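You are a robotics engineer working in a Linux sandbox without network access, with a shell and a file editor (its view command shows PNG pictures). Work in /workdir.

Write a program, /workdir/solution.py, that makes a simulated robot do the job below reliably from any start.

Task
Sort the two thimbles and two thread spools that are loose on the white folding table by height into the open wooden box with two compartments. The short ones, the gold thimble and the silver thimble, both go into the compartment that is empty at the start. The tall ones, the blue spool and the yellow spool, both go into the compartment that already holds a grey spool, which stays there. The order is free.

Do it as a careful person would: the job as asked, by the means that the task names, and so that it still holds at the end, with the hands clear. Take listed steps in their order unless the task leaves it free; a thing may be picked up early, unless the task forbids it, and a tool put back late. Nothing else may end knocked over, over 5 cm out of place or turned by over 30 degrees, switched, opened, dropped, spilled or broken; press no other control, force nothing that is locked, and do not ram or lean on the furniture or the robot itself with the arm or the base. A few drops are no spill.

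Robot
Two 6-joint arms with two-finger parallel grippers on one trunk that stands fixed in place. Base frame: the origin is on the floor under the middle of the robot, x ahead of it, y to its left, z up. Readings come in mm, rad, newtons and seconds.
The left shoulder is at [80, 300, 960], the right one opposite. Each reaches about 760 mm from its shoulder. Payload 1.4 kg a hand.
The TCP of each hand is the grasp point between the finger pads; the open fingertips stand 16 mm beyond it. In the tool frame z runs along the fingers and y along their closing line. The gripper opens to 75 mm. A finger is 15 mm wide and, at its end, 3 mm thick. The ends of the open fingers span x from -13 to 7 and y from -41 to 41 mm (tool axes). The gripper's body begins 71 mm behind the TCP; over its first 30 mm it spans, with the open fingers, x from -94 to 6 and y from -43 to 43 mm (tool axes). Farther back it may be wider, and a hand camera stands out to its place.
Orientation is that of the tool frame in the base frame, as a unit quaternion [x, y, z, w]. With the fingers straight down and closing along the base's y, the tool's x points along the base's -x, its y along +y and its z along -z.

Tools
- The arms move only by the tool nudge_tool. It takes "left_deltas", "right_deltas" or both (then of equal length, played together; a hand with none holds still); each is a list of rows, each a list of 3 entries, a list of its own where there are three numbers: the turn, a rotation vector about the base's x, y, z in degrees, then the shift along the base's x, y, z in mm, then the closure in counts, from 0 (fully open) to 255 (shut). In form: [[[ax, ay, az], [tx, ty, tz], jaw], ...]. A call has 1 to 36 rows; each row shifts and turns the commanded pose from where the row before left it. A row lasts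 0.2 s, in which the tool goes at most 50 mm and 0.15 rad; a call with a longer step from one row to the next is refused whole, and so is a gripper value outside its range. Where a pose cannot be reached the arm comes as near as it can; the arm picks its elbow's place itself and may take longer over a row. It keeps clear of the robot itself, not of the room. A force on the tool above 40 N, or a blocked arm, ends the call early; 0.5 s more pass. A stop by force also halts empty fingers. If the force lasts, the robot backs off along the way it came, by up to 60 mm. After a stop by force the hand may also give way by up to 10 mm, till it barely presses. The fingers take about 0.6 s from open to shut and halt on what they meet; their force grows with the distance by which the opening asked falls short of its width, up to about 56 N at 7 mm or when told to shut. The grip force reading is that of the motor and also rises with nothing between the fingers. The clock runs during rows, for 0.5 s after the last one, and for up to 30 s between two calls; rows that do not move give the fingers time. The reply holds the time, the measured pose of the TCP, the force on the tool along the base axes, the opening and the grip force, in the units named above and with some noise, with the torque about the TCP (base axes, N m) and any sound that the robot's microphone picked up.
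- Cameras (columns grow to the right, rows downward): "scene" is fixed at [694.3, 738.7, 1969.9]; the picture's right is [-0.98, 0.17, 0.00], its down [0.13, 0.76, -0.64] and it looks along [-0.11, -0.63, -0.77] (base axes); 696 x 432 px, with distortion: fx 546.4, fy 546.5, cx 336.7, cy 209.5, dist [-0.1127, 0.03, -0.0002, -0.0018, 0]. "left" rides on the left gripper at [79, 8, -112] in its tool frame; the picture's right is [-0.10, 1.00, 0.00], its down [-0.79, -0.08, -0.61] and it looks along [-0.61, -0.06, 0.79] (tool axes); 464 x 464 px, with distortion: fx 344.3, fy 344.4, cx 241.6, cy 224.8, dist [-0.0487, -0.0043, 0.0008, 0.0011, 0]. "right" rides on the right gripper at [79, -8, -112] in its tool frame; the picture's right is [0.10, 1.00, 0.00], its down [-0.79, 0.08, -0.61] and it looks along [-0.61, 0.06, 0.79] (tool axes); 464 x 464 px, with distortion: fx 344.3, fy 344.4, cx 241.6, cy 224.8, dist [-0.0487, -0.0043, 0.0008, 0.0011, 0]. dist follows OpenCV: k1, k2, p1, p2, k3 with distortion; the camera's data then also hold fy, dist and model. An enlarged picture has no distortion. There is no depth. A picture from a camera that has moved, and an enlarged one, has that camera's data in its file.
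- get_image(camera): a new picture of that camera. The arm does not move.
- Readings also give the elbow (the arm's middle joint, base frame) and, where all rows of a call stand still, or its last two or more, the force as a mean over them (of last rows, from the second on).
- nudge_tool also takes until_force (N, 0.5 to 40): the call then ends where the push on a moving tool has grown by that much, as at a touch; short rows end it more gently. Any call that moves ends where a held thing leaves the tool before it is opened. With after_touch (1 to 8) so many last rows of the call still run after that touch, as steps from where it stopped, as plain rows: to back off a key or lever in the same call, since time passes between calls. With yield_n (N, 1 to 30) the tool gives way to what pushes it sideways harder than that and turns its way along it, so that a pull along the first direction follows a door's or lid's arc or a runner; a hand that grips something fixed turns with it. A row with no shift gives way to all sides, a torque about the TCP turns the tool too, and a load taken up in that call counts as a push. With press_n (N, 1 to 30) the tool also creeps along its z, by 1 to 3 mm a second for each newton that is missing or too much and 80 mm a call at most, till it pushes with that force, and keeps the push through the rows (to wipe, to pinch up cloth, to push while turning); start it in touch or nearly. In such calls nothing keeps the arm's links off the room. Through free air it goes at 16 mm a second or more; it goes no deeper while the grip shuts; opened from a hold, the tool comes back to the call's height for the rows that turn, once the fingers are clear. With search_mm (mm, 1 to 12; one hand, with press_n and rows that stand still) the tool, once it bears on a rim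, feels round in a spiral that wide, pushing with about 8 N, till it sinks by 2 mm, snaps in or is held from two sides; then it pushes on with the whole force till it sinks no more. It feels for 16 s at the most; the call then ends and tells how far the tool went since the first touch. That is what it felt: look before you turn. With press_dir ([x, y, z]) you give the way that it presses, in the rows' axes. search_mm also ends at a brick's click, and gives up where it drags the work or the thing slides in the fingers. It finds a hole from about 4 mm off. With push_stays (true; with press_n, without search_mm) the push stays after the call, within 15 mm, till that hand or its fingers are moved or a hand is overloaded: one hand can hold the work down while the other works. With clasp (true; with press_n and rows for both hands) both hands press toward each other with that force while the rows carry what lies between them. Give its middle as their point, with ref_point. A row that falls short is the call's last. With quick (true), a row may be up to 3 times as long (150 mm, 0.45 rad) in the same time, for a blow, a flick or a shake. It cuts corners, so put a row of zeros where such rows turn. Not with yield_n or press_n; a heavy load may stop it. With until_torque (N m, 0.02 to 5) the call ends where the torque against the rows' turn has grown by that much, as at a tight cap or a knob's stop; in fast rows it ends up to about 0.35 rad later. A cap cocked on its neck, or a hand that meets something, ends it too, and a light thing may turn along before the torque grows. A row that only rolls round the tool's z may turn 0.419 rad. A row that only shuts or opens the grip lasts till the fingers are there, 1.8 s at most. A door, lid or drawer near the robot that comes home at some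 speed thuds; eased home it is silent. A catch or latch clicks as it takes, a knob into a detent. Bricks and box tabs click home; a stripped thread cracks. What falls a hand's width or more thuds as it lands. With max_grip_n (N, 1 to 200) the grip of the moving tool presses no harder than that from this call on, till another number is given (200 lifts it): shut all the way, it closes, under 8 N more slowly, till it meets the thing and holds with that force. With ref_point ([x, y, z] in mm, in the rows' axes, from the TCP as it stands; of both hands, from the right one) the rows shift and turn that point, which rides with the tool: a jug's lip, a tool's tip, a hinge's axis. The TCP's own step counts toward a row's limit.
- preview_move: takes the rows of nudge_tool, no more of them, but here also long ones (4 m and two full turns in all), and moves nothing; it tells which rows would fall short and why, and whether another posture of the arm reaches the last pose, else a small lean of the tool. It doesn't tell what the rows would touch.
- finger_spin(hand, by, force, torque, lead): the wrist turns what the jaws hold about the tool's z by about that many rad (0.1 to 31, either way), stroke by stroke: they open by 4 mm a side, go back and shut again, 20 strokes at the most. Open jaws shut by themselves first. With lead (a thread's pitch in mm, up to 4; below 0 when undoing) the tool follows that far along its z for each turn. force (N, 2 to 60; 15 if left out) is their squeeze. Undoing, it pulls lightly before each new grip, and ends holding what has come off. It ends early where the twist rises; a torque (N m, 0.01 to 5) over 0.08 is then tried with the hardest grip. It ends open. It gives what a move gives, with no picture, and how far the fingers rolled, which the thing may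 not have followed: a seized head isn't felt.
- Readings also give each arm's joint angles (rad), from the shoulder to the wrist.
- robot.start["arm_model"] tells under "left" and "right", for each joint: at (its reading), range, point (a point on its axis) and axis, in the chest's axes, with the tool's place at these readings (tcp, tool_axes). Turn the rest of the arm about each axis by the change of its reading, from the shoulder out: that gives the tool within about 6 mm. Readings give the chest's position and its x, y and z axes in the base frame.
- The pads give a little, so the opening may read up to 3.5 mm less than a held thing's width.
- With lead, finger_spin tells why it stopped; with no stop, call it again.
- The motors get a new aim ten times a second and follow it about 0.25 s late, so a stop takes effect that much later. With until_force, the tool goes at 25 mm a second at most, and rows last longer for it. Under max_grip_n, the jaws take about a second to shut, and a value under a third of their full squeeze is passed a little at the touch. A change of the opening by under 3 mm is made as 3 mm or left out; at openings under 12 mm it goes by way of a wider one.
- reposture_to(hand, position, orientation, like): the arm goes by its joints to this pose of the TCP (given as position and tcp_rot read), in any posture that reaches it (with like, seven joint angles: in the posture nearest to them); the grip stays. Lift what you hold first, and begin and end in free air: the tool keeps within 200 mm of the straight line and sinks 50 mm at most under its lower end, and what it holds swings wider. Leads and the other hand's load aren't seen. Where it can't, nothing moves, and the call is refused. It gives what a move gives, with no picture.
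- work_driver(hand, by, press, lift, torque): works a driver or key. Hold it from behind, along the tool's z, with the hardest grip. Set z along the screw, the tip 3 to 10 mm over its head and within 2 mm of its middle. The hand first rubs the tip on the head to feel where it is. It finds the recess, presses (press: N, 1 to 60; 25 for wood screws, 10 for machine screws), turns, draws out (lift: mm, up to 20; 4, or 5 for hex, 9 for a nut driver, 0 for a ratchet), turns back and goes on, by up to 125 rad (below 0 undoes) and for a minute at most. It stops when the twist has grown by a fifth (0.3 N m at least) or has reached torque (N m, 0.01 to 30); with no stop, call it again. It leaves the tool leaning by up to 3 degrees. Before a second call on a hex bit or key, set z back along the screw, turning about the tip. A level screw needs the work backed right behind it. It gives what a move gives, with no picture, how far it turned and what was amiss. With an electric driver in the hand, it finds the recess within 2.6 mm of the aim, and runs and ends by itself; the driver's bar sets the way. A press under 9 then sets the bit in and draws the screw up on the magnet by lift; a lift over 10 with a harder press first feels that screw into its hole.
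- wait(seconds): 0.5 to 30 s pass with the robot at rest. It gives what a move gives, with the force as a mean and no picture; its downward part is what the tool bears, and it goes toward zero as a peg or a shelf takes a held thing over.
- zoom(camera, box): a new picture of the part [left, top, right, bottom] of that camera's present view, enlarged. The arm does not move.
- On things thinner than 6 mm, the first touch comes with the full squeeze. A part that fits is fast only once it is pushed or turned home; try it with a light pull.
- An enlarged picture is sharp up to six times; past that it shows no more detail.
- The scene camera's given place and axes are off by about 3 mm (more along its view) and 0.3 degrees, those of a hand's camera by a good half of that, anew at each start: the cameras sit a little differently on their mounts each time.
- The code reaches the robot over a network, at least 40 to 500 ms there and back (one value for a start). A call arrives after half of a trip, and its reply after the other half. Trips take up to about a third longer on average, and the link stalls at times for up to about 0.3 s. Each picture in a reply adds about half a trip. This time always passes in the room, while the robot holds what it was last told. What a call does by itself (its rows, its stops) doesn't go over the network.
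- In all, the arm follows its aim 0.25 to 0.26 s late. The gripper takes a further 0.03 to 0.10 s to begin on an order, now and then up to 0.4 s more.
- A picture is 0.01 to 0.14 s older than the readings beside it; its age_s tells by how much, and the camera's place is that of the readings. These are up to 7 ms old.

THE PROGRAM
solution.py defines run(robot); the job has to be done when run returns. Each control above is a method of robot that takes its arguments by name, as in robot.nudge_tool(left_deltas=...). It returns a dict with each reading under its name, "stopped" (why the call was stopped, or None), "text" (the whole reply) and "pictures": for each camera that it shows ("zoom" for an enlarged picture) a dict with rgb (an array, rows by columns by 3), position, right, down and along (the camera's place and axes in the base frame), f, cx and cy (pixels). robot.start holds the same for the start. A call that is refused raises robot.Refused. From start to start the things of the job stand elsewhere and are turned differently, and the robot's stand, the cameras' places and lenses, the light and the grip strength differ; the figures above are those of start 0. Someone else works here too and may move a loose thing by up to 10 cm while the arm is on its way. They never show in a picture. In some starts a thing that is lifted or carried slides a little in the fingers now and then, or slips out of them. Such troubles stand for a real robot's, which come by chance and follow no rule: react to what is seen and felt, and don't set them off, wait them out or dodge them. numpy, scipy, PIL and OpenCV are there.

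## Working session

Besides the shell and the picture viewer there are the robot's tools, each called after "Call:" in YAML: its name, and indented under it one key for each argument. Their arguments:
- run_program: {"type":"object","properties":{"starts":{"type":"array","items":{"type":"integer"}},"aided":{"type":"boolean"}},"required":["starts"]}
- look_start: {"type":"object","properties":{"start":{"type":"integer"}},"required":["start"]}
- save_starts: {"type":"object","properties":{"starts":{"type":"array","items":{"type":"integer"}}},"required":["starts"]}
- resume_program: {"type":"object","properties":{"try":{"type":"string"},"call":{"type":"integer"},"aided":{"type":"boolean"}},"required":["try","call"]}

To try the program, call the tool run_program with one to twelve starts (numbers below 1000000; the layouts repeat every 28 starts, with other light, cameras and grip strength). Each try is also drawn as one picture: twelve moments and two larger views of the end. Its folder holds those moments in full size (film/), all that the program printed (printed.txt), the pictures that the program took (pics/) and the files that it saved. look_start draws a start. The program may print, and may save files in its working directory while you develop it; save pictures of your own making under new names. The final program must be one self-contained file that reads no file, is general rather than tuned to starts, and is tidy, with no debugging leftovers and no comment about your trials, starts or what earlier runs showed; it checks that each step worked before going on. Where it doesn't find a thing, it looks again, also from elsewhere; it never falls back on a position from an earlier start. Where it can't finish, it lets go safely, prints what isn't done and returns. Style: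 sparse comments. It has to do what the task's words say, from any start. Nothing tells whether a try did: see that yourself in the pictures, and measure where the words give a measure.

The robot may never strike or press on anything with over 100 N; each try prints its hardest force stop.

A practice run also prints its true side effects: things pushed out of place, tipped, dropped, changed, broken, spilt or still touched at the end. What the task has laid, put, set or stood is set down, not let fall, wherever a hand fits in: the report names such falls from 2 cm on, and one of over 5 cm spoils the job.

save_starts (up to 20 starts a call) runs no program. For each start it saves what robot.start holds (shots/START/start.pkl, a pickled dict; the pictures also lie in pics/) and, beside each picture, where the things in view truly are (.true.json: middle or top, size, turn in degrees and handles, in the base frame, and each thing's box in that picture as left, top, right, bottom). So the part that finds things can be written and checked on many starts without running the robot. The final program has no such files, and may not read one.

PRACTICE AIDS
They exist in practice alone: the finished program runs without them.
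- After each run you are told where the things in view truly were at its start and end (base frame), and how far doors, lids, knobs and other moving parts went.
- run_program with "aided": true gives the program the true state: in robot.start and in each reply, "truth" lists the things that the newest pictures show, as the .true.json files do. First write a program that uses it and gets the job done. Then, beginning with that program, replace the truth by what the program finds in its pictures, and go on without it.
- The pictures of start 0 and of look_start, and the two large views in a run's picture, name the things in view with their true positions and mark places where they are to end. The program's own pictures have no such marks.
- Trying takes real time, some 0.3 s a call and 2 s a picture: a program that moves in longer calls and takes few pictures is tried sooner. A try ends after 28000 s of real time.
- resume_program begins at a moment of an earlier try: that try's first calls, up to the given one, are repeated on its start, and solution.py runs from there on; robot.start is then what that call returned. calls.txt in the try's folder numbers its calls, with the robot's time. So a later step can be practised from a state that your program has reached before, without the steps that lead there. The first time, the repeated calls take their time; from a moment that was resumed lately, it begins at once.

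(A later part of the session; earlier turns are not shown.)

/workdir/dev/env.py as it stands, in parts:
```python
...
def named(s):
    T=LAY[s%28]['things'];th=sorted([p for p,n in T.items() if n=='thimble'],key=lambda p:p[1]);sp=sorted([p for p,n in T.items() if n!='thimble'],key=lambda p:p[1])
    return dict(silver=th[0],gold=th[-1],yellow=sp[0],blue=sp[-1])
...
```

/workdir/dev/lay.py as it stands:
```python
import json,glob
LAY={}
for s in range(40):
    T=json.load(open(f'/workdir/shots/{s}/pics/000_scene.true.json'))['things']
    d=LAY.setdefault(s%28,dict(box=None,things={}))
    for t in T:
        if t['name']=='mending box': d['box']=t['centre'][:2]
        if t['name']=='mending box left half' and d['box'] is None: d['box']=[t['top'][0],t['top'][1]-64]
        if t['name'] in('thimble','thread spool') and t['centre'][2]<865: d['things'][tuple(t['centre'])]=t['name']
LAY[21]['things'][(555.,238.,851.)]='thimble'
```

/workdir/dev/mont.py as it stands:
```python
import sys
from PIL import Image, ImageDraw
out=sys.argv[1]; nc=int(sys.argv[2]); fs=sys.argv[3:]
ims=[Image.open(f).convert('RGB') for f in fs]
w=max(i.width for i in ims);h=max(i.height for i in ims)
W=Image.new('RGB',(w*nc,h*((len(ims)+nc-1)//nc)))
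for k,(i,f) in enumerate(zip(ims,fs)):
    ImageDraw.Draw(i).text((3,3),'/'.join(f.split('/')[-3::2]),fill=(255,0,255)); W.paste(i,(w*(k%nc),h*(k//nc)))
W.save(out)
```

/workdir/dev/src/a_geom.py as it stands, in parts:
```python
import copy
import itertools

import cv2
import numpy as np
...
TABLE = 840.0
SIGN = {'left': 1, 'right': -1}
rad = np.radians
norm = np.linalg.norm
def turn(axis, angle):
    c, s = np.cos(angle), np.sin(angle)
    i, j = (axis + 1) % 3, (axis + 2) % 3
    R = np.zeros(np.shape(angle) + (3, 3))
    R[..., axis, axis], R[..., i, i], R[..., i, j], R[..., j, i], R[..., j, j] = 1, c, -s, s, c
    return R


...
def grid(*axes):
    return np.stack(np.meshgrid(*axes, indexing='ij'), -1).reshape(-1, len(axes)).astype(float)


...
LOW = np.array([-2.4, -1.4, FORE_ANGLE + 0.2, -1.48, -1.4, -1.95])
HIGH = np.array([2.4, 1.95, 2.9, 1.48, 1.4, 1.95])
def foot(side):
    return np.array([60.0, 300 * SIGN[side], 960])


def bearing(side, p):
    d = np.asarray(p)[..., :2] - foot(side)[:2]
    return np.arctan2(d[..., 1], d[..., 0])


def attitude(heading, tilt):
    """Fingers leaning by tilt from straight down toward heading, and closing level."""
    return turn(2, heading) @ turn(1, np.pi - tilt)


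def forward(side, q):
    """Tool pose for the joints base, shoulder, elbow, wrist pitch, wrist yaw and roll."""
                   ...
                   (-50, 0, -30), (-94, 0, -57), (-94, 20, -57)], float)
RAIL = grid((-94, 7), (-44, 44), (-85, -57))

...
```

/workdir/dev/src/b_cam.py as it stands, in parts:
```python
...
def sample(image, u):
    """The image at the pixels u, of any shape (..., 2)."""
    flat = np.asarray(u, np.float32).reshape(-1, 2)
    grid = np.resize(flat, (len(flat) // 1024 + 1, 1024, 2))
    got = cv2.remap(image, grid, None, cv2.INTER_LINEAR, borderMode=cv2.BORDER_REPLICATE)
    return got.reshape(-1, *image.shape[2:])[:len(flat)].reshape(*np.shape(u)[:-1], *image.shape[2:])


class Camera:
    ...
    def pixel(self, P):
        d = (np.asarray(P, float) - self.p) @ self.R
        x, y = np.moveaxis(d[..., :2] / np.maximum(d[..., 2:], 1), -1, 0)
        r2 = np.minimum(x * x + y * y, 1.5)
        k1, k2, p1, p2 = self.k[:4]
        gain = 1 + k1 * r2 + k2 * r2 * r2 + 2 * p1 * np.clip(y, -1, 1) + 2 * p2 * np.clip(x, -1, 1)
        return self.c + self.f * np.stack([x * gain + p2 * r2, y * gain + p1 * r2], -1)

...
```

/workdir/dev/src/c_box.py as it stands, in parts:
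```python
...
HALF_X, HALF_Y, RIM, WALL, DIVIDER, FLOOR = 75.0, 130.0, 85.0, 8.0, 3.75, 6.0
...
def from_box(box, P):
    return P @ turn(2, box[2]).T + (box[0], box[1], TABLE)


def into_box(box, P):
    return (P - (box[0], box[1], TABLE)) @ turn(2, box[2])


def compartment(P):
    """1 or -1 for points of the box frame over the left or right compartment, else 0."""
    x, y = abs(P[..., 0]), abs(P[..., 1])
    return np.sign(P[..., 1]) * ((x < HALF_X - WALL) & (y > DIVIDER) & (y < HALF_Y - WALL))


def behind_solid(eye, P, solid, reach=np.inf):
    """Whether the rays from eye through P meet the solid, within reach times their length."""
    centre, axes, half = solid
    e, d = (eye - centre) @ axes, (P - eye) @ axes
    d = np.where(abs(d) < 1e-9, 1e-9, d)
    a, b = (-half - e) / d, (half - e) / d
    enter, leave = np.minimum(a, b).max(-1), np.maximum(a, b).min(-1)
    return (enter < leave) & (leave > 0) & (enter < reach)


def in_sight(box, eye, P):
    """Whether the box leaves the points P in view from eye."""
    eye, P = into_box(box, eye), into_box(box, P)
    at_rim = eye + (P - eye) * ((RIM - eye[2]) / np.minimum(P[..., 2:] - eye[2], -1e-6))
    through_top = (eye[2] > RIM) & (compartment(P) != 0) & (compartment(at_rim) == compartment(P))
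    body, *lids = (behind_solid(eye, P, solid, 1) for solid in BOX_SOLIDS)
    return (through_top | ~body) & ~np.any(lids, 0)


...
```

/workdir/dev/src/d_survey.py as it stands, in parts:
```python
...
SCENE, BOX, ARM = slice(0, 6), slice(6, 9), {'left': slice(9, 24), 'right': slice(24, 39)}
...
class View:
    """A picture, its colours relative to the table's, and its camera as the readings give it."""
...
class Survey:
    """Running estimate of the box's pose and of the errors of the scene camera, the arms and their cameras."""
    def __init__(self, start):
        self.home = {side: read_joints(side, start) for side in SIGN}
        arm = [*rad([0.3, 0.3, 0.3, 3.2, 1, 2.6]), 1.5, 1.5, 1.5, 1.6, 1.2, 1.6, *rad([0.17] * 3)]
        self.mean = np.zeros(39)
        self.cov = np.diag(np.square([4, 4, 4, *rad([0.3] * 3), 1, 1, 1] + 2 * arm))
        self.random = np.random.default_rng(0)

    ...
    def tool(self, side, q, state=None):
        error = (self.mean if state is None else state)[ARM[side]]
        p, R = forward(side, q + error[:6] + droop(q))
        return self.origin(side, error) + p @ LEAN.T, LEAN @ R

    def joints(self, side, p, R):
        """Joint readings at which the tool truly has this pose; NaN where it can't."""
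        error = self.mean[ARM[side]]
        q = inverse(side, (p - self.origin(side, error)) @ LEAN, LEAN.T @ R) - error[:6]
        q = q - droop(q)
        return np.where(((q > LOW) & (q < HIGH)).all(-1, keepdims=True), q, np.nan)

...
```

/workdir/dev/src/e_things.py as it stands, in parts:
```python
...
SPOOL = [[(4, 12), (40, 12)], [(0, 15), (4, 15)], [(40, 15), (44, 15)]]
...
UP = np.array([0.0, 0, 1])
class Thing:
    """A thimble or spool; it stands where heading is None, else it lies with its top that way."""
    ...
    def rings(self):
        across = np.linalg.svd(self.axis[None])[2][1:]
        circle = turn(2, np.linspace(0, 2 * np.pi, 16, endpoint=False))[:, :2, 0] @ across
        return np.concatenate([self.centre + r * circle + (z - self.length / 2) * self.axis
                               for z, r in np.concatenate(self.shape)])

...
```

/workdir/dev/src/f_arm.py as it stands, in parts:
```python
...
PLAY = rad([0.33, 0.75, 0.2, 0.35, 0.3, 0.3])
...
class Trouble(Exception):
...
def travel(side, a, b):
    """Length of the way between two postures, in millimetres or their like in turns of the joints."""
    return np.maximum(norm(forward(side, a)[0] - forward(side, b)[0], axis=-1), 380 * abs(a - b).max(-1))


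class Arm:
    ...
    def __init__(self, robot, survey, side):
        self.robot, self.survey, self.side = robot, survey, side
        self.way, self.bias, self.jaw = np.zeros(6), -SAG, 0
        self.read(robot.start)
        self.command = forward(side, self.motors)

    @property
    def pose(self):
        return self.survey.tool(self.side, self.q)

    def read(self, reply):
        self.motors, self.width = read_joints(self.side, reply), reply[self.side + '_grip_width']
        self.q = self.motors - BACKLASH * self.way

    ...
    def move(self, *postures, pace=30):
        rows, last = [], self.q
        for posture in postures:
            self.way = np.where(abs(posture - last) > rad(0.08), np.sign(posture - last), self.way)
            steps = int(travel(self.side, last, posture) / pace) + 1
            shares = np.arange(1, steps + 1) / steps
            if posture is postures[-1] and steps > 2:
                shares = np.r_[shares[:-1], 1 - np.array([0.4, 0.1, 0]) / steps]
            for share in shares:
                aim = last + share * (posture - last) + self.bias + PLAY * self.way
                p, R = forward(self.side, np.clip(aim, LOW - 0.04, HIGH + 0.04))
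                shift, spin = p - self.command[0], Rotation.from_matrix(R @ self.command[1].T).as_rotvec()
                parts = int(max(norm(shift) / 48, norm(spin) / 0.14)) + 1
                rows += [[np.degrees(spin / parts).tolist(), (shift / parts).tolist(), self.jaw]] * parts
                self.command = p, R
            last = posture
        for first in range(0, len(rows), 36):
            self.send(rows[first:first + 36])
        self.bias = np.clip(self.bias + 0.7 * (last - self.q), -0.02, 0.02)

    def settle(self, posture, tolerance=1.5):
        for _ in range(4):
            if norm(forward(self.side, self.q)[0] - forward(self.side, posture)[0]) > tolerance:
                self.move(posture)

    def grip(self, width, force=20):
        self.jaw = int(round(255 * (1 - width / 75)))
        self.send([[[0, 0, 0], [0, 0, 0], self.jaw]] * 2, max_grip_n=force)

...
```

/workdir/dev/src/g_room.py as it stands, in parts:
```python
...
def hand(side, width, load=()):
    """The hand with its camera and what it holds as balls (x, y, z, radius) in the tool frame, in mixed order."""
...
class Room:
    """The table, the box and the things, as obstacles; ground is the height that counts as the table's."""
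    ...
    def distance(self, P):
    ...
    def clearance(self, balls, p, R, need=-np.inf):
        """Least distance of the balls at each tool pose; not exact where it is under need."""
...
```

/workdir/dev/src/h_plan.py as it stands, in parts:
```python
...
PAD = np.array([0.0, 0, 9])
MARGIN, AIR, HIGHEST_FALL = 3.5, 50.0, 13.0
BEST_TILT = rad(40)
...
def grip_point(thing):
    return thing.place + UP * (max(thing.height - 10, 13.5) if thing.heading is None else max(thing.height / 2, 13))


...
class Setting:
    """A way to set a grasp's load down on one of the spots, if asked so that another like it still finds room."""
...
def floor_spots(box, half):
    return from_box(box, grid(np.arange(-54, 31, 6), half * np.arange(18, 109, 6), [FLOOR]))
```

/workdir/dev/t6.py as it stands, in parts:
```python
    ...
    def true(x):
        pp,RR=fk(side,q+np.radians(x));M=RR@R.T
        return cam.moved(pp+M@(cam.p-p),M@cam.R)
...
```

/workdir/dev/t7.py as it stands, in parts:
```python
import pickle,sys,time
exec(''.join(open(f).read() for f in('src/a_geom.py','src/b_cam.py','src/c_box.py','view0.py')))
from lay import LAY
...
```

```bash
cd /workdir/dev; python mont.py m0.png 2 ../runs/010_start2/pics/039_zoom.png ../runs/010_start2/pics/063_zoom.png ../runs/010_start2/pics/018_left.png ../runs/010_start2/pics/024_left.png
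```

```text
(no output)
```

View /workdir/dev/m0.png

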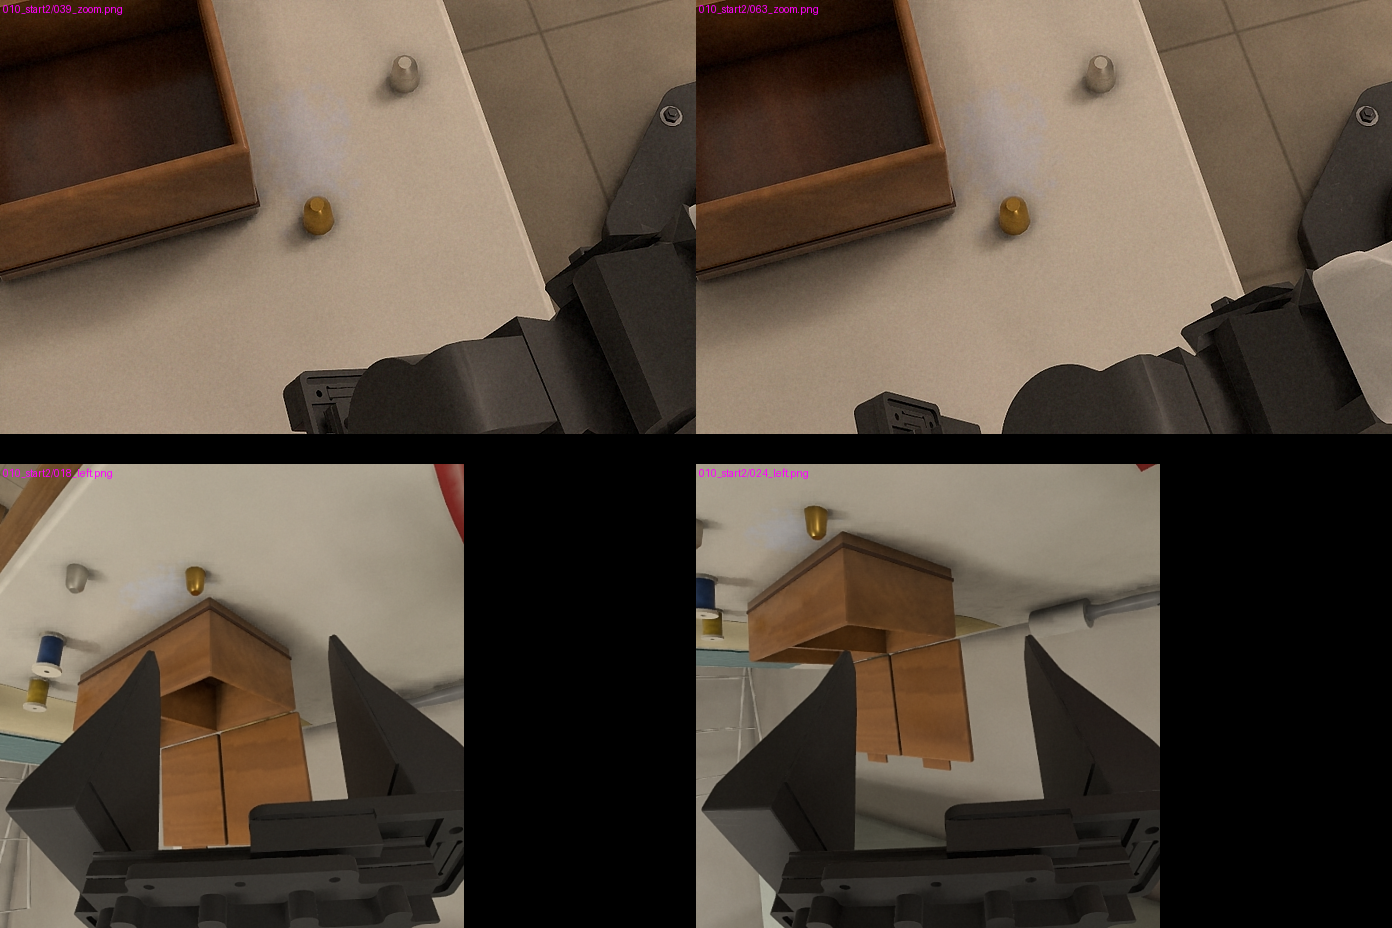

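```bash
cd /workdir/dev; sed -i 's/RAIL = grid((-94, 7), (-44, 44), (-85, -57))/RAIL = grid((-94, 7), (-43, 43), (-101, -57))/' src/a_geom.py; sed -i 's/3.5, 50.0, 13.0/3.5, 50.0, 16.0/' src/h_plan.py
cat > t20.py <<'E'
exec(open('env.py').read())
S=Survey(pickle.load(open(f'../shots/0/start.pkl','rb')))
def nominal(name,side,tilt=40):
    t=Thing(name,(0,0,TABLE));R=attitude(0,rad(tilt));p=grip_point(t)-R@PAD
    return types.SimpleNamespace(side=side,R=R,load=(t.rings()-p)@R)
for name,side in(('gold thimble','left'),('blue spool','right')):
  print(name)
  for y in(-30,0,50,100,150):
    out=[]
    for x in range(600,741,20):
        box=np.array([x,y,0.]);half=SIGN[side]
        grey=Thing('grey spool',from_box(box,np.array([33,-41,FLOOR])));g=nominal(name,side)
        D=norm(from_box(box,np.array([-67,half*65,0]))[:2]-foot(side)[:2])
        one=Setting(S,Room(box,[grey]),g,floor_spots(box,half))
        a=Setting(S,Room(box,[grey]),g,floor_spots(box,half),pair=True)
        f=lambda s:'--' if s.way is None else '%2d'%s.fall
        b=Setting(S,Room(box,[grey,Thing(name,a.spot)]),g,floor_spots(box,half)) if a.way is not None else a
        out.append('D%d %s/%s,%s'%(D,f(one),f(a),f(b)))
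    print('%4d'%y,' | '.join(out),flush=True)
E
python t20.py
```

```text
gold thimble
 -30 D542  1/ 6, 1 | D559  6/ 6, 1 | D577  1/ 6,11 | D595  6/--,-- | D613 16/--,-- | D631 --/--,-- | D649 --/--,-- | D667 --/--,--
   0 D528  1/ 6, 1 | D546  1/ 6, 1 | D564  1/ 6, 1 | D582  6/16, 6 | D600 11/16,11 | D619 --/--,-- | D637 --/--,-- | D656 --/--,--
  50 D507  1/ 1, 1 | D526  1/ 6, 1 | D545  1/ 6, 1 | D564  1/ 6, 1 | D583  1/11,16 | D602 16/--,-- | D621 --/--,-- | D640 --/--,--
 100 D491  1/ 6, 1 | D511  1/ 6, 1 | D530  1/ 1, 1 | D549  1/ 6, 1 | D569  1/ 1, 1 | D588  6/ 6, 6 | D608 16/--,-- | D627 --/--,--
 150 D480  1/ 6, 1 | D500  1/ 6, 1 | D519  1/ 6, 1 | D539  1/ 6, 1 | D559  1/ 6, 1 | D579  1/11,11 | D599 11/16,16 | D618 --/--,--
blue spool
 -30 D515  1/ 1, 1 | D533  1/ 1, 1 | D552  1/ 1,11 | D571  1/11, 1 | D589  1/ 6, 1 | D608  1/ 6, 6 | D627 11/16,11 | D646 16/--,--
   0 D528  1/ 6, 1 | D546  1/ 1, 6 | D564  1/ 1, 6 | D582  1/ 1,11 | D600  6/11,16 | D619  6/--,-- | D637 11/--,-- | D656 --/--,--
  50 D552  1/ 1,11 | D569  1/16, 1 | D586  1/16, 6 | D604  1/16,16 | D622 11/--,-- | D639 16/--,-- | D657 --/--,-- | D676 --/--,--
 100 D579  1/16,11 | D596  6/--,-- | D612  6/--,-- | D629 16/--,-- | D646 --/--,-- | D663 --/--,-- | D681 --/--,-- | D698 --/--,--
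 150 D609 11/--,-- | D625 16/--,-- | D641 --/--,-- | D657 --/--,-- | D673 --/--,-- | D690 --/--,-- | D707 --/--,-- | D723 --/--,--
```

```bash
cd /workdir/dev; cat > src/h_plan.py <<'E'


# ---------------------------------------------------------------- planning

PAD = np.array([0.0, 0, 9])
MARGIN, AIR, BEST_TILT, PINCH_WIDTH = 3.5, 50.0, rad(40), 40


def corridor(survey, side, room, balls, p, R, back, need=MARGIN):
    """Tool poses from this one up into free air, drawing back by about so much; None if there are none."""
    rise = 100 if compartment(into_box(room.box, p)) and p[2] < TABLE + RIM - 15 else 70
    ways = grid((0, 15, 30), np.arange(-20, 81, 20), rad([-8, 0, 8, 16, 24]))
    share = np.linspace(0, 1, 13)
    P = p + share[:, None] * ((rise + ways[:, :1]) * UP - ways[:, 1:2] * np.cross(R[:, 1], UP))[:, None]
    turned = R @ turn(1, -ways[:, 2:] * share)
    P[np.isnan(survey.joints(side, P, turned, 0.06 * share[:, None])).any((1, 2))] = np.nan
    P[Room(room.box, [], AIR).clearance(balls, P[:, -1], turned[:, -1]) < 12] = np.nan
    clear = room.clearance(balls, P[:, 1:], turned[:, 1:], need)
    score = np.minimum(clear, 12).mean(1) - (ways[:, 0] + abs(ways[:, 1] - back)) / 30 - 2 * abs(ways[:, 2])
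    score[clear.min(1) <= need] = -np.inf
    return (P[score.argmax()], turned[score.argmax()]) if score.max() > -np.inf else None


def route(survey, side, room, balls, start, goal):
    """A posture to go by, so that the hand keeps well clear on its way to the goal."""
    scatter = survey.random.standard_normal((400, 6)) * np.outer(np.linspace(0, 1, 400), (0.3, 0.4, 0.4, 0.4, 0.15, 0.2))
    vias = np.clip((start + goal) / 2 + scatter, LOW, HIGH)
    need = min(18, room.clearance(balls, *survey.tool(side, np.array([start, goal]))).min() - 2)
    for via in vias[np.argsort(travel(side, start, vias) + travel(side, vias, goal))]:
        path = np.concatenate([np.linspace(end, via, int(travel(side, end, via) / 12) + 2) for end in (start, goal)])
        if room.clearance(balls, *survey.tool(side, path), need).min() > need:
            return via
    raise Trouble(f'the {side} arm has no free way')


def ranked(score, allowed):
    return np.flatnonzero(allowed)[np.argsort(-score[allowed])]


def strain(q):
    """A cost for a wrist turned aside and for an arm near full stretch."""
    return 4 * abs(q[:, 4]) + 10 * np.maximum(LOW[2] + 0.2 - q[:, 2], 0)


def plan_grasp(survey, side, room, thing):
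    """How to take a thing: the opening, the ways down and up, and its points in the tool frame."""
    heading, tilt, spare, higher = grid(bearing(side, thing.place) + rad(np.arange(-66, 67, 6)),
                                        rad(np.arange(10, 66, 2)), (5, 8, 13), (0, 3, 6)).T
    R = attitude(heading, tilt)
    level = max(thing.height - 10 if thing.heading is None else thing.height / 2, 13.5)
    p = thing.place + np.outer(level + higher, UP) - R @ PAD - R[..., 2] * higher[:, None] / 2
    q = survey.joints(side, p, R)
    p[np.isnan(q).any(1)] = np.nan
    widths = np.minimum(np.ptp(R[..., 1] @ thing.rings().T, axis=1) + 2 * spare, 75).round()
    clear = np.zeros(len(p))
    for width in np.unique(widths):
        clear[widths == width] = room.clearance(hand(side, width), p[widths == width], R[widths == width], MARGIN)
    score = np.minimum(clear, 7.5) + 0.5 * spare - 1.2 * higher - 12 * abs(tilt - BEST_TILT) - strain(q)
    if thing.heading is not None:
        score -= 12 * np.sin((2 if thing.shape is SPOOL else 1) * (heading - thing.heading)) ** 2
    for k in ranked(score, clear > MARGIN)[:30]:
        load = (thing.rings() - p[k]) @ R[k]
        down = corridor(survey, side, room, hand(side, widths[k]), p[k], R[k], 60)
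        up = down and corridor(survey, side, room, hand(side, np.ptp(load[:, 1]), load), p[k], R[k], 0, 2)
        if up:
            return SimpleNamespace(side=side, thing=thing, width=widths[k], tilt=tilt[k], down=down, up=up, load=load,
                                   score=score[k])


def plan_setting(survey, room, grasp, spots, costs, pair=False, highest=16):
    """How to set a grasp's load down on one of the spots; with pair, so that another like it still finds room."""
    side, load = grasp.side, grasp.load
    girth = np.ptp(load[:, 1])
    balls = hand(side, girth + 8, load)
    spot, yaw, tilt, fall = grid(range(len(spots)), rad(np.arange(-24, 25, 8)), rad(np.arange(24, 66, 4)),
                                 np.arange(1, highest + 1, 5)).T
    spot = spot.astype(int)
    R = attitude(bearing(side, spots[spot]) + yaw, tilt)
    p = spots[spot] - R @ load.mean(0)
    p[:, 2] = spots[spot, 2] + fall - (R[:, 2] @ load.T).min(1)
    q = survey.joints(side, p, R)
    p[np.isnan(q).any(1)] = np.nan
    clear = room.clearance(balls, p, R, MARGIN)
    score = np.minimum(clear, 7) - 0.7 * fall - 14 * abs(tilt - grasp.tilt) - strain(q) - costs[spot]
    best = ranked(score, clear > MARGIN)
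    best = best[np.sort(np.unique(spot[best], return_index=True)[1])]
    if pair and len(best):
        offset = spots[spot[best], None] - spots[spot[best]]
        aside, beyond = (np.sum(offset * axis, -1) for axis in (R[best, :, 1], np.cross(R[best, :, 1], UP)))
        second = np.where((beyond > girth + 7) | (abs(aside) > girth + 18), score[best], -np.inf).max(1)
        best = best[ranked(score[best] + second, np.isfinite(second))]
    for k in best[:15]:
        way = corridor(survey, side, room, balls, p[k], R[k], 20, MARGIN - 1)
        if way:
            return SimpleNamespace(way=way, spot=spots[spot[k]], fall=fall[k], width=girth + 8, box=room.box)


def plan_haul(survey, things, box, goal):
    """How to pinch one of the box's walls and slide the box to the goal."""
    x, y, depth, tilt = grid(np.arange(-55, 10, 5), (WALL / 2 - HALF_Y, 0, HALF_Y - WALL / 2), (0, 4, 8, 12),
                             rad(np.arange(30, 70, 3))).T
    stages = np.linspace(box, goal, 9)
    P = np.stack([from_box(stage, np.c_[x, y, RIM - depth]) for stage in stages], 1)
    R = attitude(stages[:, 2], tilt[:, None])
    plans = []
    for side in SIGN:
        balls, q = hand(side, PINCH_WIDTH), survey.joints(side, P, R, 0.05)
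        clear = np.where(np.isnan(q).any((1, 2)), -np.inf, np.inf)
        for k, stage in enumerate(stages):
            live = clear > MARGIN
            clear[live] = np.minimum(clear[live], Room(stage, things).clearance(balls, P[live, k], R[live, k], MARGIN))
        score = np.minimum(clear, 8) + 0.6 * depth - abs(y) / 30 - 5 * tilt - strain(q[:, 0]) - strain(q[:, -1])
        for k in ranked(score, clear > MARGIN)[:10]:
            down, up = (corridor(survey, side, Room(stages[j], things), balls, P[k, j], R[k, j], 40) for j in (0, -1))
            if down and up:
                plans.append(SimpleNamespace(side=side, down=down, along=(P[k], R[k]), up=up, score=score[k]))
                break
    return max(plans, key=lambda plan: plan.score, default=None)


def plan_view(survey, arm, room, targets, distance, shunned=()):
    """A posture in free air from which the hand's camera sees many of the targets, from about that distance."""
    middle = targets.mean(0)
    q = np.array([bearing(arm.side, middle), 0.3, 1.5, 0.6, 0, 0]) + survey.random.standard_normal((30000, 6)) * (
        0.3, 0.5, 0.5, 0.6, 0.35, 0.7)
    q = q[((q > LOW + 0.1) & (q < HIGH - 0.1)).all(1)]
    p, R = survey.tool(arm.side, q)
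    camera = arm.first_view.camera.moved(*arm.first_view.mount)
    eye, local = p + R @ camera.p, (targets - p[:, None]) @ R
    near = cv2.dilate(arm.first_view.hidden, np.ones((41, 41), np.uint8))
    seen = (camera.depth(local) > 60) & (sample(near, camera.pixel(local)) == 0) & in_sight(room.box, eye[:, None], targets)
    reach = norm(eye - middle, axis=1)
    score = 3 * seen.mean(1) + (eye[:, 2] - middle[2]) / reach - 2 * abs(np.log(reach / distance))
    score -= travel(arm.side, arm.q, q) / 1200
    for place in shunned:
        score -= np.maximum(1 - norm(eye - place, axis=1) / 120, 0)
    best = ranked(score, seen.any(1) & (p[:, 0] > 280) & (p[:, 1] * SIGN[arm.side] > -120))[:400]
    best = best[room.clearance(hand(arm.side, 75)[::2], p[best], R[best], 30) > 30]
    return q[best[0]] if len(best) else None
E
python - <<'E'
s=open('src/a_geom.py').read()
s=s.replace("import itertools\n","import itertools\nfrom types import SimpleNamespace\n")
open('src/a_geom.py','w').write(s)
s=open('src/c_box.py').read()
s=s.replace("at_rim = eye + (P - eye) * ((RIM - eye[2]) / np.minimum(P[..., 2:] - eye[2], -1e-6))","at_rim = eye + (P - eye) * ((RIM - eye[..., 2:]) / np.minimum((P - eye)[..., 2:], -1e-6))")
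s=s.replace("(eye[2] > RIM) &","(eye[..., 2] > RIM) &")
s=s.replace('''def behind_solid(''','''def gap_to_box(box, P):
    return norm(np.maximum(abs(into_box(box, P)[..., :2]) - (HALF_X, HALF_Y), 0), axis=-1)


def behind_solid(''')
s+='''

def front_edge(view, camera):
    """The x of the table's front edge: the nearest strong step in the picture that runs all along y."""
    xs = np.arange(380, 660, 2.0)
    strip = sample(np.log(view.colour + 0.04), camera.pixel(grid(xs, np.arange(-400, 500, 5), [TABLE])))
    strip = strip.reshape(len(xs), -1, 3)
    step = np.median(norm(strip[6:] - strip[:-6], axis=2), axis=1)
    return xs[3:-3][step.argmax()]
'''
open('src/c_box.py','w').write(s)
s=open('src/d_survey.py').read()
s=s.replace('''    def joints(self, side, p, R):''','''    def joints(self, side, p, R, spare=0):''')
s=s.replace("((q > LOW) & (q < HIGH))","((q > LOW + spare) & (q < HIGH - spare))")
s=s.replace("        self.mean = np.zeros(39)\n","        self.mean = np.zeros(39)\n        self.mean[BOX] = (2000, 0, 0)\n")
open('src/d_survey.py','w').write(s)
s=open('src/f_arm.py').read()
s=s.replace('''        self.command = forward(side, self.motors)

''','''        self.command = forward(side, self.motors)
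        self.first_view = View(robot.start['pictures'][side], self)

''',1)
s=s.replace('''    def settle(self, posture, tolerance=1.5):
        for _ in range(4):
            if norm(forward(self.side, self.q)[0] - forward(self.side, posture)[0]) > tolerance:
                self.move(posture)
''','''    def follow(self, P, R, pace=16, tolerance=np.inf):
        """Goes through true tool poses, and corrects at the last one till it is met within tolerance."""
        postures = self.survey.joints(self.side, P, R, -0.03)
        if np.isnan(postures).any():
            raise Trouble(f'the way is out of reach for the {self.side} arm')
        self.move(*postures, pace=pace)
        for _ in range(3):
            if norm(self.pose[0] - P[-1]) > tolerance:
                self.move(postures[-1])
''')
s=s.replace('''        rows, last = [], self.q
        for posture in postures:
            self.way = np.where(abs(posture - last) > rad(0.08), np.sign(posture - last), self.way)
            steps = int(travel(self.side, last, posture) / pace) + 1
            shares = np.arange(1, steps + 1) / steps
            if posture is postures[-1] and steps > 2:
                shares = np.r_[shares[:-1], 1 - np.array([0.4, 0.1, 0]) / steps]
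            for share in shares:
                aim = last + share * (posture - last) + self.bias + PLAY * self.way
                p, R = forward(self.side, np.clip(aim, LOW - 0.04, HIGH + 0.04))
                shift, spin = p - self.command[0], Rotation.from_matrix(R @ self.command[1].T).as_rotvec()
                parts = int(max(norm(shift) / 48, norm(spin) / 0.14)) + 1
                rows += [[np.degrees(spin / parts).tolist(), (shift / parts).tolist(), self.jaw]] * parts
                self.command = p, R
            last = posture
''','''        path = np.array([self.q, *postures])
        way = np.cumsum(np.r_[0, travel(self.side, path[:-1], path[1:]) + 1e-6])
        share = np.linspace(0, 1, int(1.3 * way[-1] / pace) + 2)[1:]
        share = 0.4 * share + 0.6 * share ** 2 * (3 - 2 * share)
        rows, turned_at = [], self.q
        for posture in np.transpose([np.interp(share * way[-1], way, joint) for joint in path.T]):
            moved = abs(posture - turned_at) > rad(0.1)
            self.way = np.where(moved, np.sign(posture - turned_at), self.way)
            turned_at = np.where(moved, posture, turned_at)
            p, R = forward(self.side, np.clip(posture + self.bias + PLAY * self.way, LOW - 0.05, HIGH + 0.05))
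            shift, spin = p - self.command[0], Rotation.from_matrix(R @ self.command[1].T).as_rotvec()
            parts = int(max(norm(shift) / 48, norm(spin) / 0.14)) + 1
            rows += [[np.degrees(spin / parts).tolist(), (shift / parts).tolist(), self.jaw]] * parts
            self.command = p, R
        rows.append([[0, 0, 0], [0, 0, 0], self.jaw])
''')
s=s.replace("self.bias = np.clip(self.bias + 0.7 * (last - self.q), -0.02, 0.02)","self.bias = np.clip(self.bias + 0.6 * (path[-1] - self.q), -0.015, 0.015)")
s=s.replace("self.jaw = int(round(255 * (1 - width / 75)))","self.jaw = int(round(255 * max(1 - width / 75, 0)))")
open('src/f_arm.py','w').write(s)
E
cat > t21.py <<'E'
exec(open('env.py').read())
import json
out=[]
for s in range(40):
    r=pickle.load(open(f'../shots/{s}/start.pkl','rb'));v=View(r['pictures']['scene'])
    T=json.load(open(f'/workdir/shots/{s}/pics/000_scene.true.json'))['things']
    e=[t['centre'][0]-215 for t in T if 'sock' in t['name']][0]
    out.append(front_edge(v,v.camera)-e)
print(out)
E
python t21.py; cat ../runs/010_start2/pics/039_zoom.json | head -c 600
```

```text
[np.float64(14.0), np.float64(-2.0), np.float64(2.0), np.float64(2.0), np.float64(8.0), np.float64(6.0), np.float64(12.0), np.float64(6.0), np.float64(-2.0), np.float64(4.0), np.float64(14.0), np.float64(0.0), np.float64(8.0), np.float64(8.0), np.float64(6.0), np.float64(2.0), np.float64(4.0), np.float64(10.0), np.float64(4.0), np.float64(88.0), np.float64(-2.0), np.float64(-78.0), np.float64(2.0), np.float64(12.0), np.float64(-2.0), np.float64(4.0), np.float64(2.0), np.float64(10.0), np.float64(6.0), np.float64(16.0), np.float64(8.0), np.float64(8.0), np.float64(0.0), np.float64(10.0), np.float64(4.0), np.float64(0.0), np.float64(8.0), np.float64(-4.0), np.float64(4.0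), np.float64(10.0)]
{"position": [657.8, 496.0, 1689.3], "right": [-0.9621, 0.2726, 0.0], "down": [0.2154, 0.7602, -0.6129], "along": [-0.1671, -0.5897, -0.7901], "f": 1532.1, "cx": 366.5, "cy": -198.2, "age_s": 0.027}
```

```bash
cd /workdir/dev; python - <<'E'
s=open('src/c_box.py').read()
i=s.index('def front_edge')
s=s[:i]+'''def front_edge(view, camera):
    """The x of the table's front edge: the step in the picture that runs all along y."""
    xs = np.arange(380, 660, 2.0)
    u = camera.pixel(grid(xs, np.arange(-600, 600, 5), [TABLE])).reshape(len(xs), -1, 2)
    strip = sample(np.log(view.colour + 0.04), u[:, (sample(view.hidden, u) == 0).all(0)])
    step = np.minimum(norm(strip[6:] - strip[:-6], axis=2), 0.25).mean(1)
    return xs[3:-3][step.argmax()]
'''
open('src/c_box.py','w').write(s)
E
cat > t21.py <<'E'
exec(open('env.py').read())
import json
out=[]
for s in range(40):
    r=pickle.load(open(f'../shots/{s}/start.pkl','rb'));v=View(r['pictures']['scene'])
    T=json.load(open(f'/workdir/shots/{s}/pics/000_scene.true.json'))['things']
    e=[t['centre'][0]-215 for t in T if 'sock' in t['name']][0]
    out.append(int(front_edge(v,v.camera)-e))
print(out)
E
python t21.py; python mont.py m0.png 2 ../shots/19/pics/000_scene.png ../shots/21/pics/000_scene.png
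```

```text
[20, -4, 2, 2, 0, 4, 12, 6, -4, 2, 14, -2, 2, 12, 4, -52, 2, 8, 4, 6, -2, -78, 6, 12, -4, 4, 2, 10, 6, 16, 10, 8, -2, 16, 6, 0, 8, 0, 8, 8]
```

View /workdir/dev/m0.png

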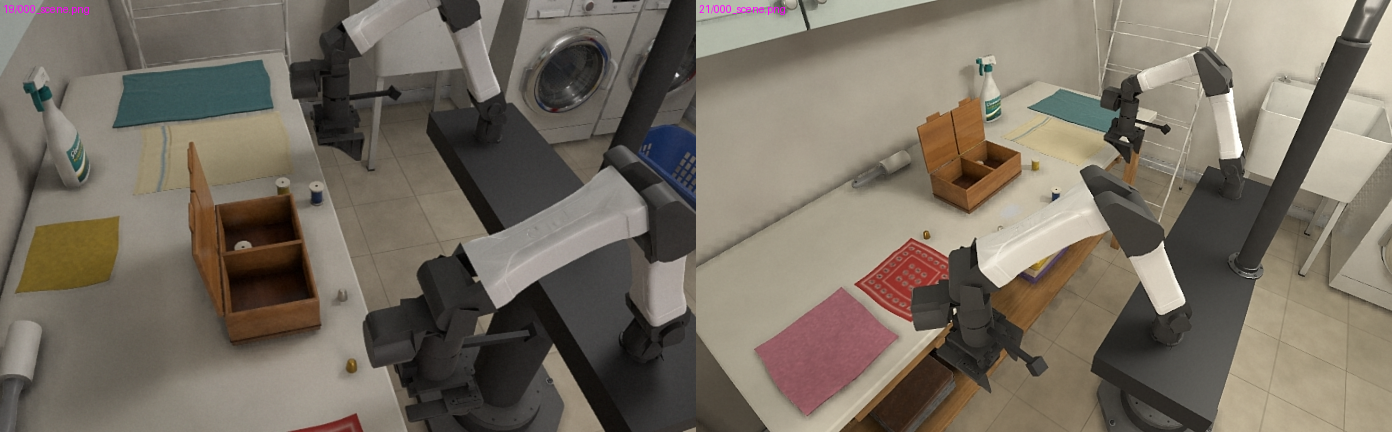

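```bash
cd /workdir/dev; python - <<'E'
s=open('src/c_box.py').read()
i=s.index('def front_edge')
s=s[:i]+'''def front_edge(view, camera, at_most):
    """The x of the table's front edge: the innermost strong step in the picture that runs all along y."""
    xs = np.arange(at_most - 200, at_most + 6, 2.0)
    u = camera.pixel(grid(xs, np.arange(-500, 500, 5), [TABLE])).reshape(len(xs), -1, 2)
    strip = sample(np.log(view.colour + 0.04), u[:, (sample(view.hidden, u) == 0).all(0)])
    step = np.minimum(norm(strip[6:] - strip[:-6], axis=2), 0.25).mean(1)
    return xs[3:-3][step > 0.85 * step.max()].max()
'''
open('src/c_box.py','w').write(s)
E
cat > t21.py <<'E'
exec(open('env.py').read())
import json
out=[]
for s in range(40):
    r=pickle.load(open(f'../shots/{s}/start.pkl','rb'));v=View(r['pictures']['scene'])
    T=json.load(open(f'/workdir/shots/{s}/pics/000_scene.true.json'))['things']
    e=[t['centre'][0]-215 for t in T if 'sock' in t['name']][0]
    m=min(p[0] for p in named(s).values())
    out.append((s,int(e),int(front_edge(v,v.camera,m-8)-e)))
print(out)
E
python t21.py; cat ../shots/21/pics/000_scene.true.json | python -c "
import json,sys
for t in json.load(sys.stdin)['things']: print(t['name'],t.get('centre',t.get('top')),t.get('handles',''))"
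```

```text
[(0, 520, -67), (1, 470, 3), (2, 470, 11), (3, 470, 11), (4, 470, 10), (5, 470, 13), (6, 520, 20), (7, 470, 9), (8, 470, 4), (9, 470, 7), (10, 470, 17), (11, 470, 7), (12, 470, 12), (13, 470, 15), (14, 470, 11), (15, 470, 7), (16, 470, 11), (17, 520, 18), (18, 470, 6), (19, 470, 10), (20, 470, 4), (21, 470, -38), (22, 470, 9), (23, 470, 19), (24, 520, 4), (25, 470, 12), (26, 470, 10), (27, 470, 19), (28, 520, 9), (29, 470, 13), (30, 470, 15), (31, 470, 15), (32, 470, 4), (33, 470, 19), (34, 520, 10), (35, 470, 7), (36, 470, 16), (37, 470, 3), (38, 470, 11), (39, 470, 11)]
thimble [709.0, 370.0, 851.0] 
thread spool [506.0, 30.0, 862.0] 
thread spool [657.0, -81.0, 862.0] 
pillow slip [717.0, -320.0, 841.0] 
folding table odd sock drawer [685.0, -450.0, 734.0] [[499.0, -450.0, 750.0]]
bandanna [635.0, 492.0, 841.0] 
washcloth [636.0, 732.0, 843.0] 
folding table clothespin drawer [685.0, 550.0, 734.0] [[499.0, 550.0, 750.0]]
```

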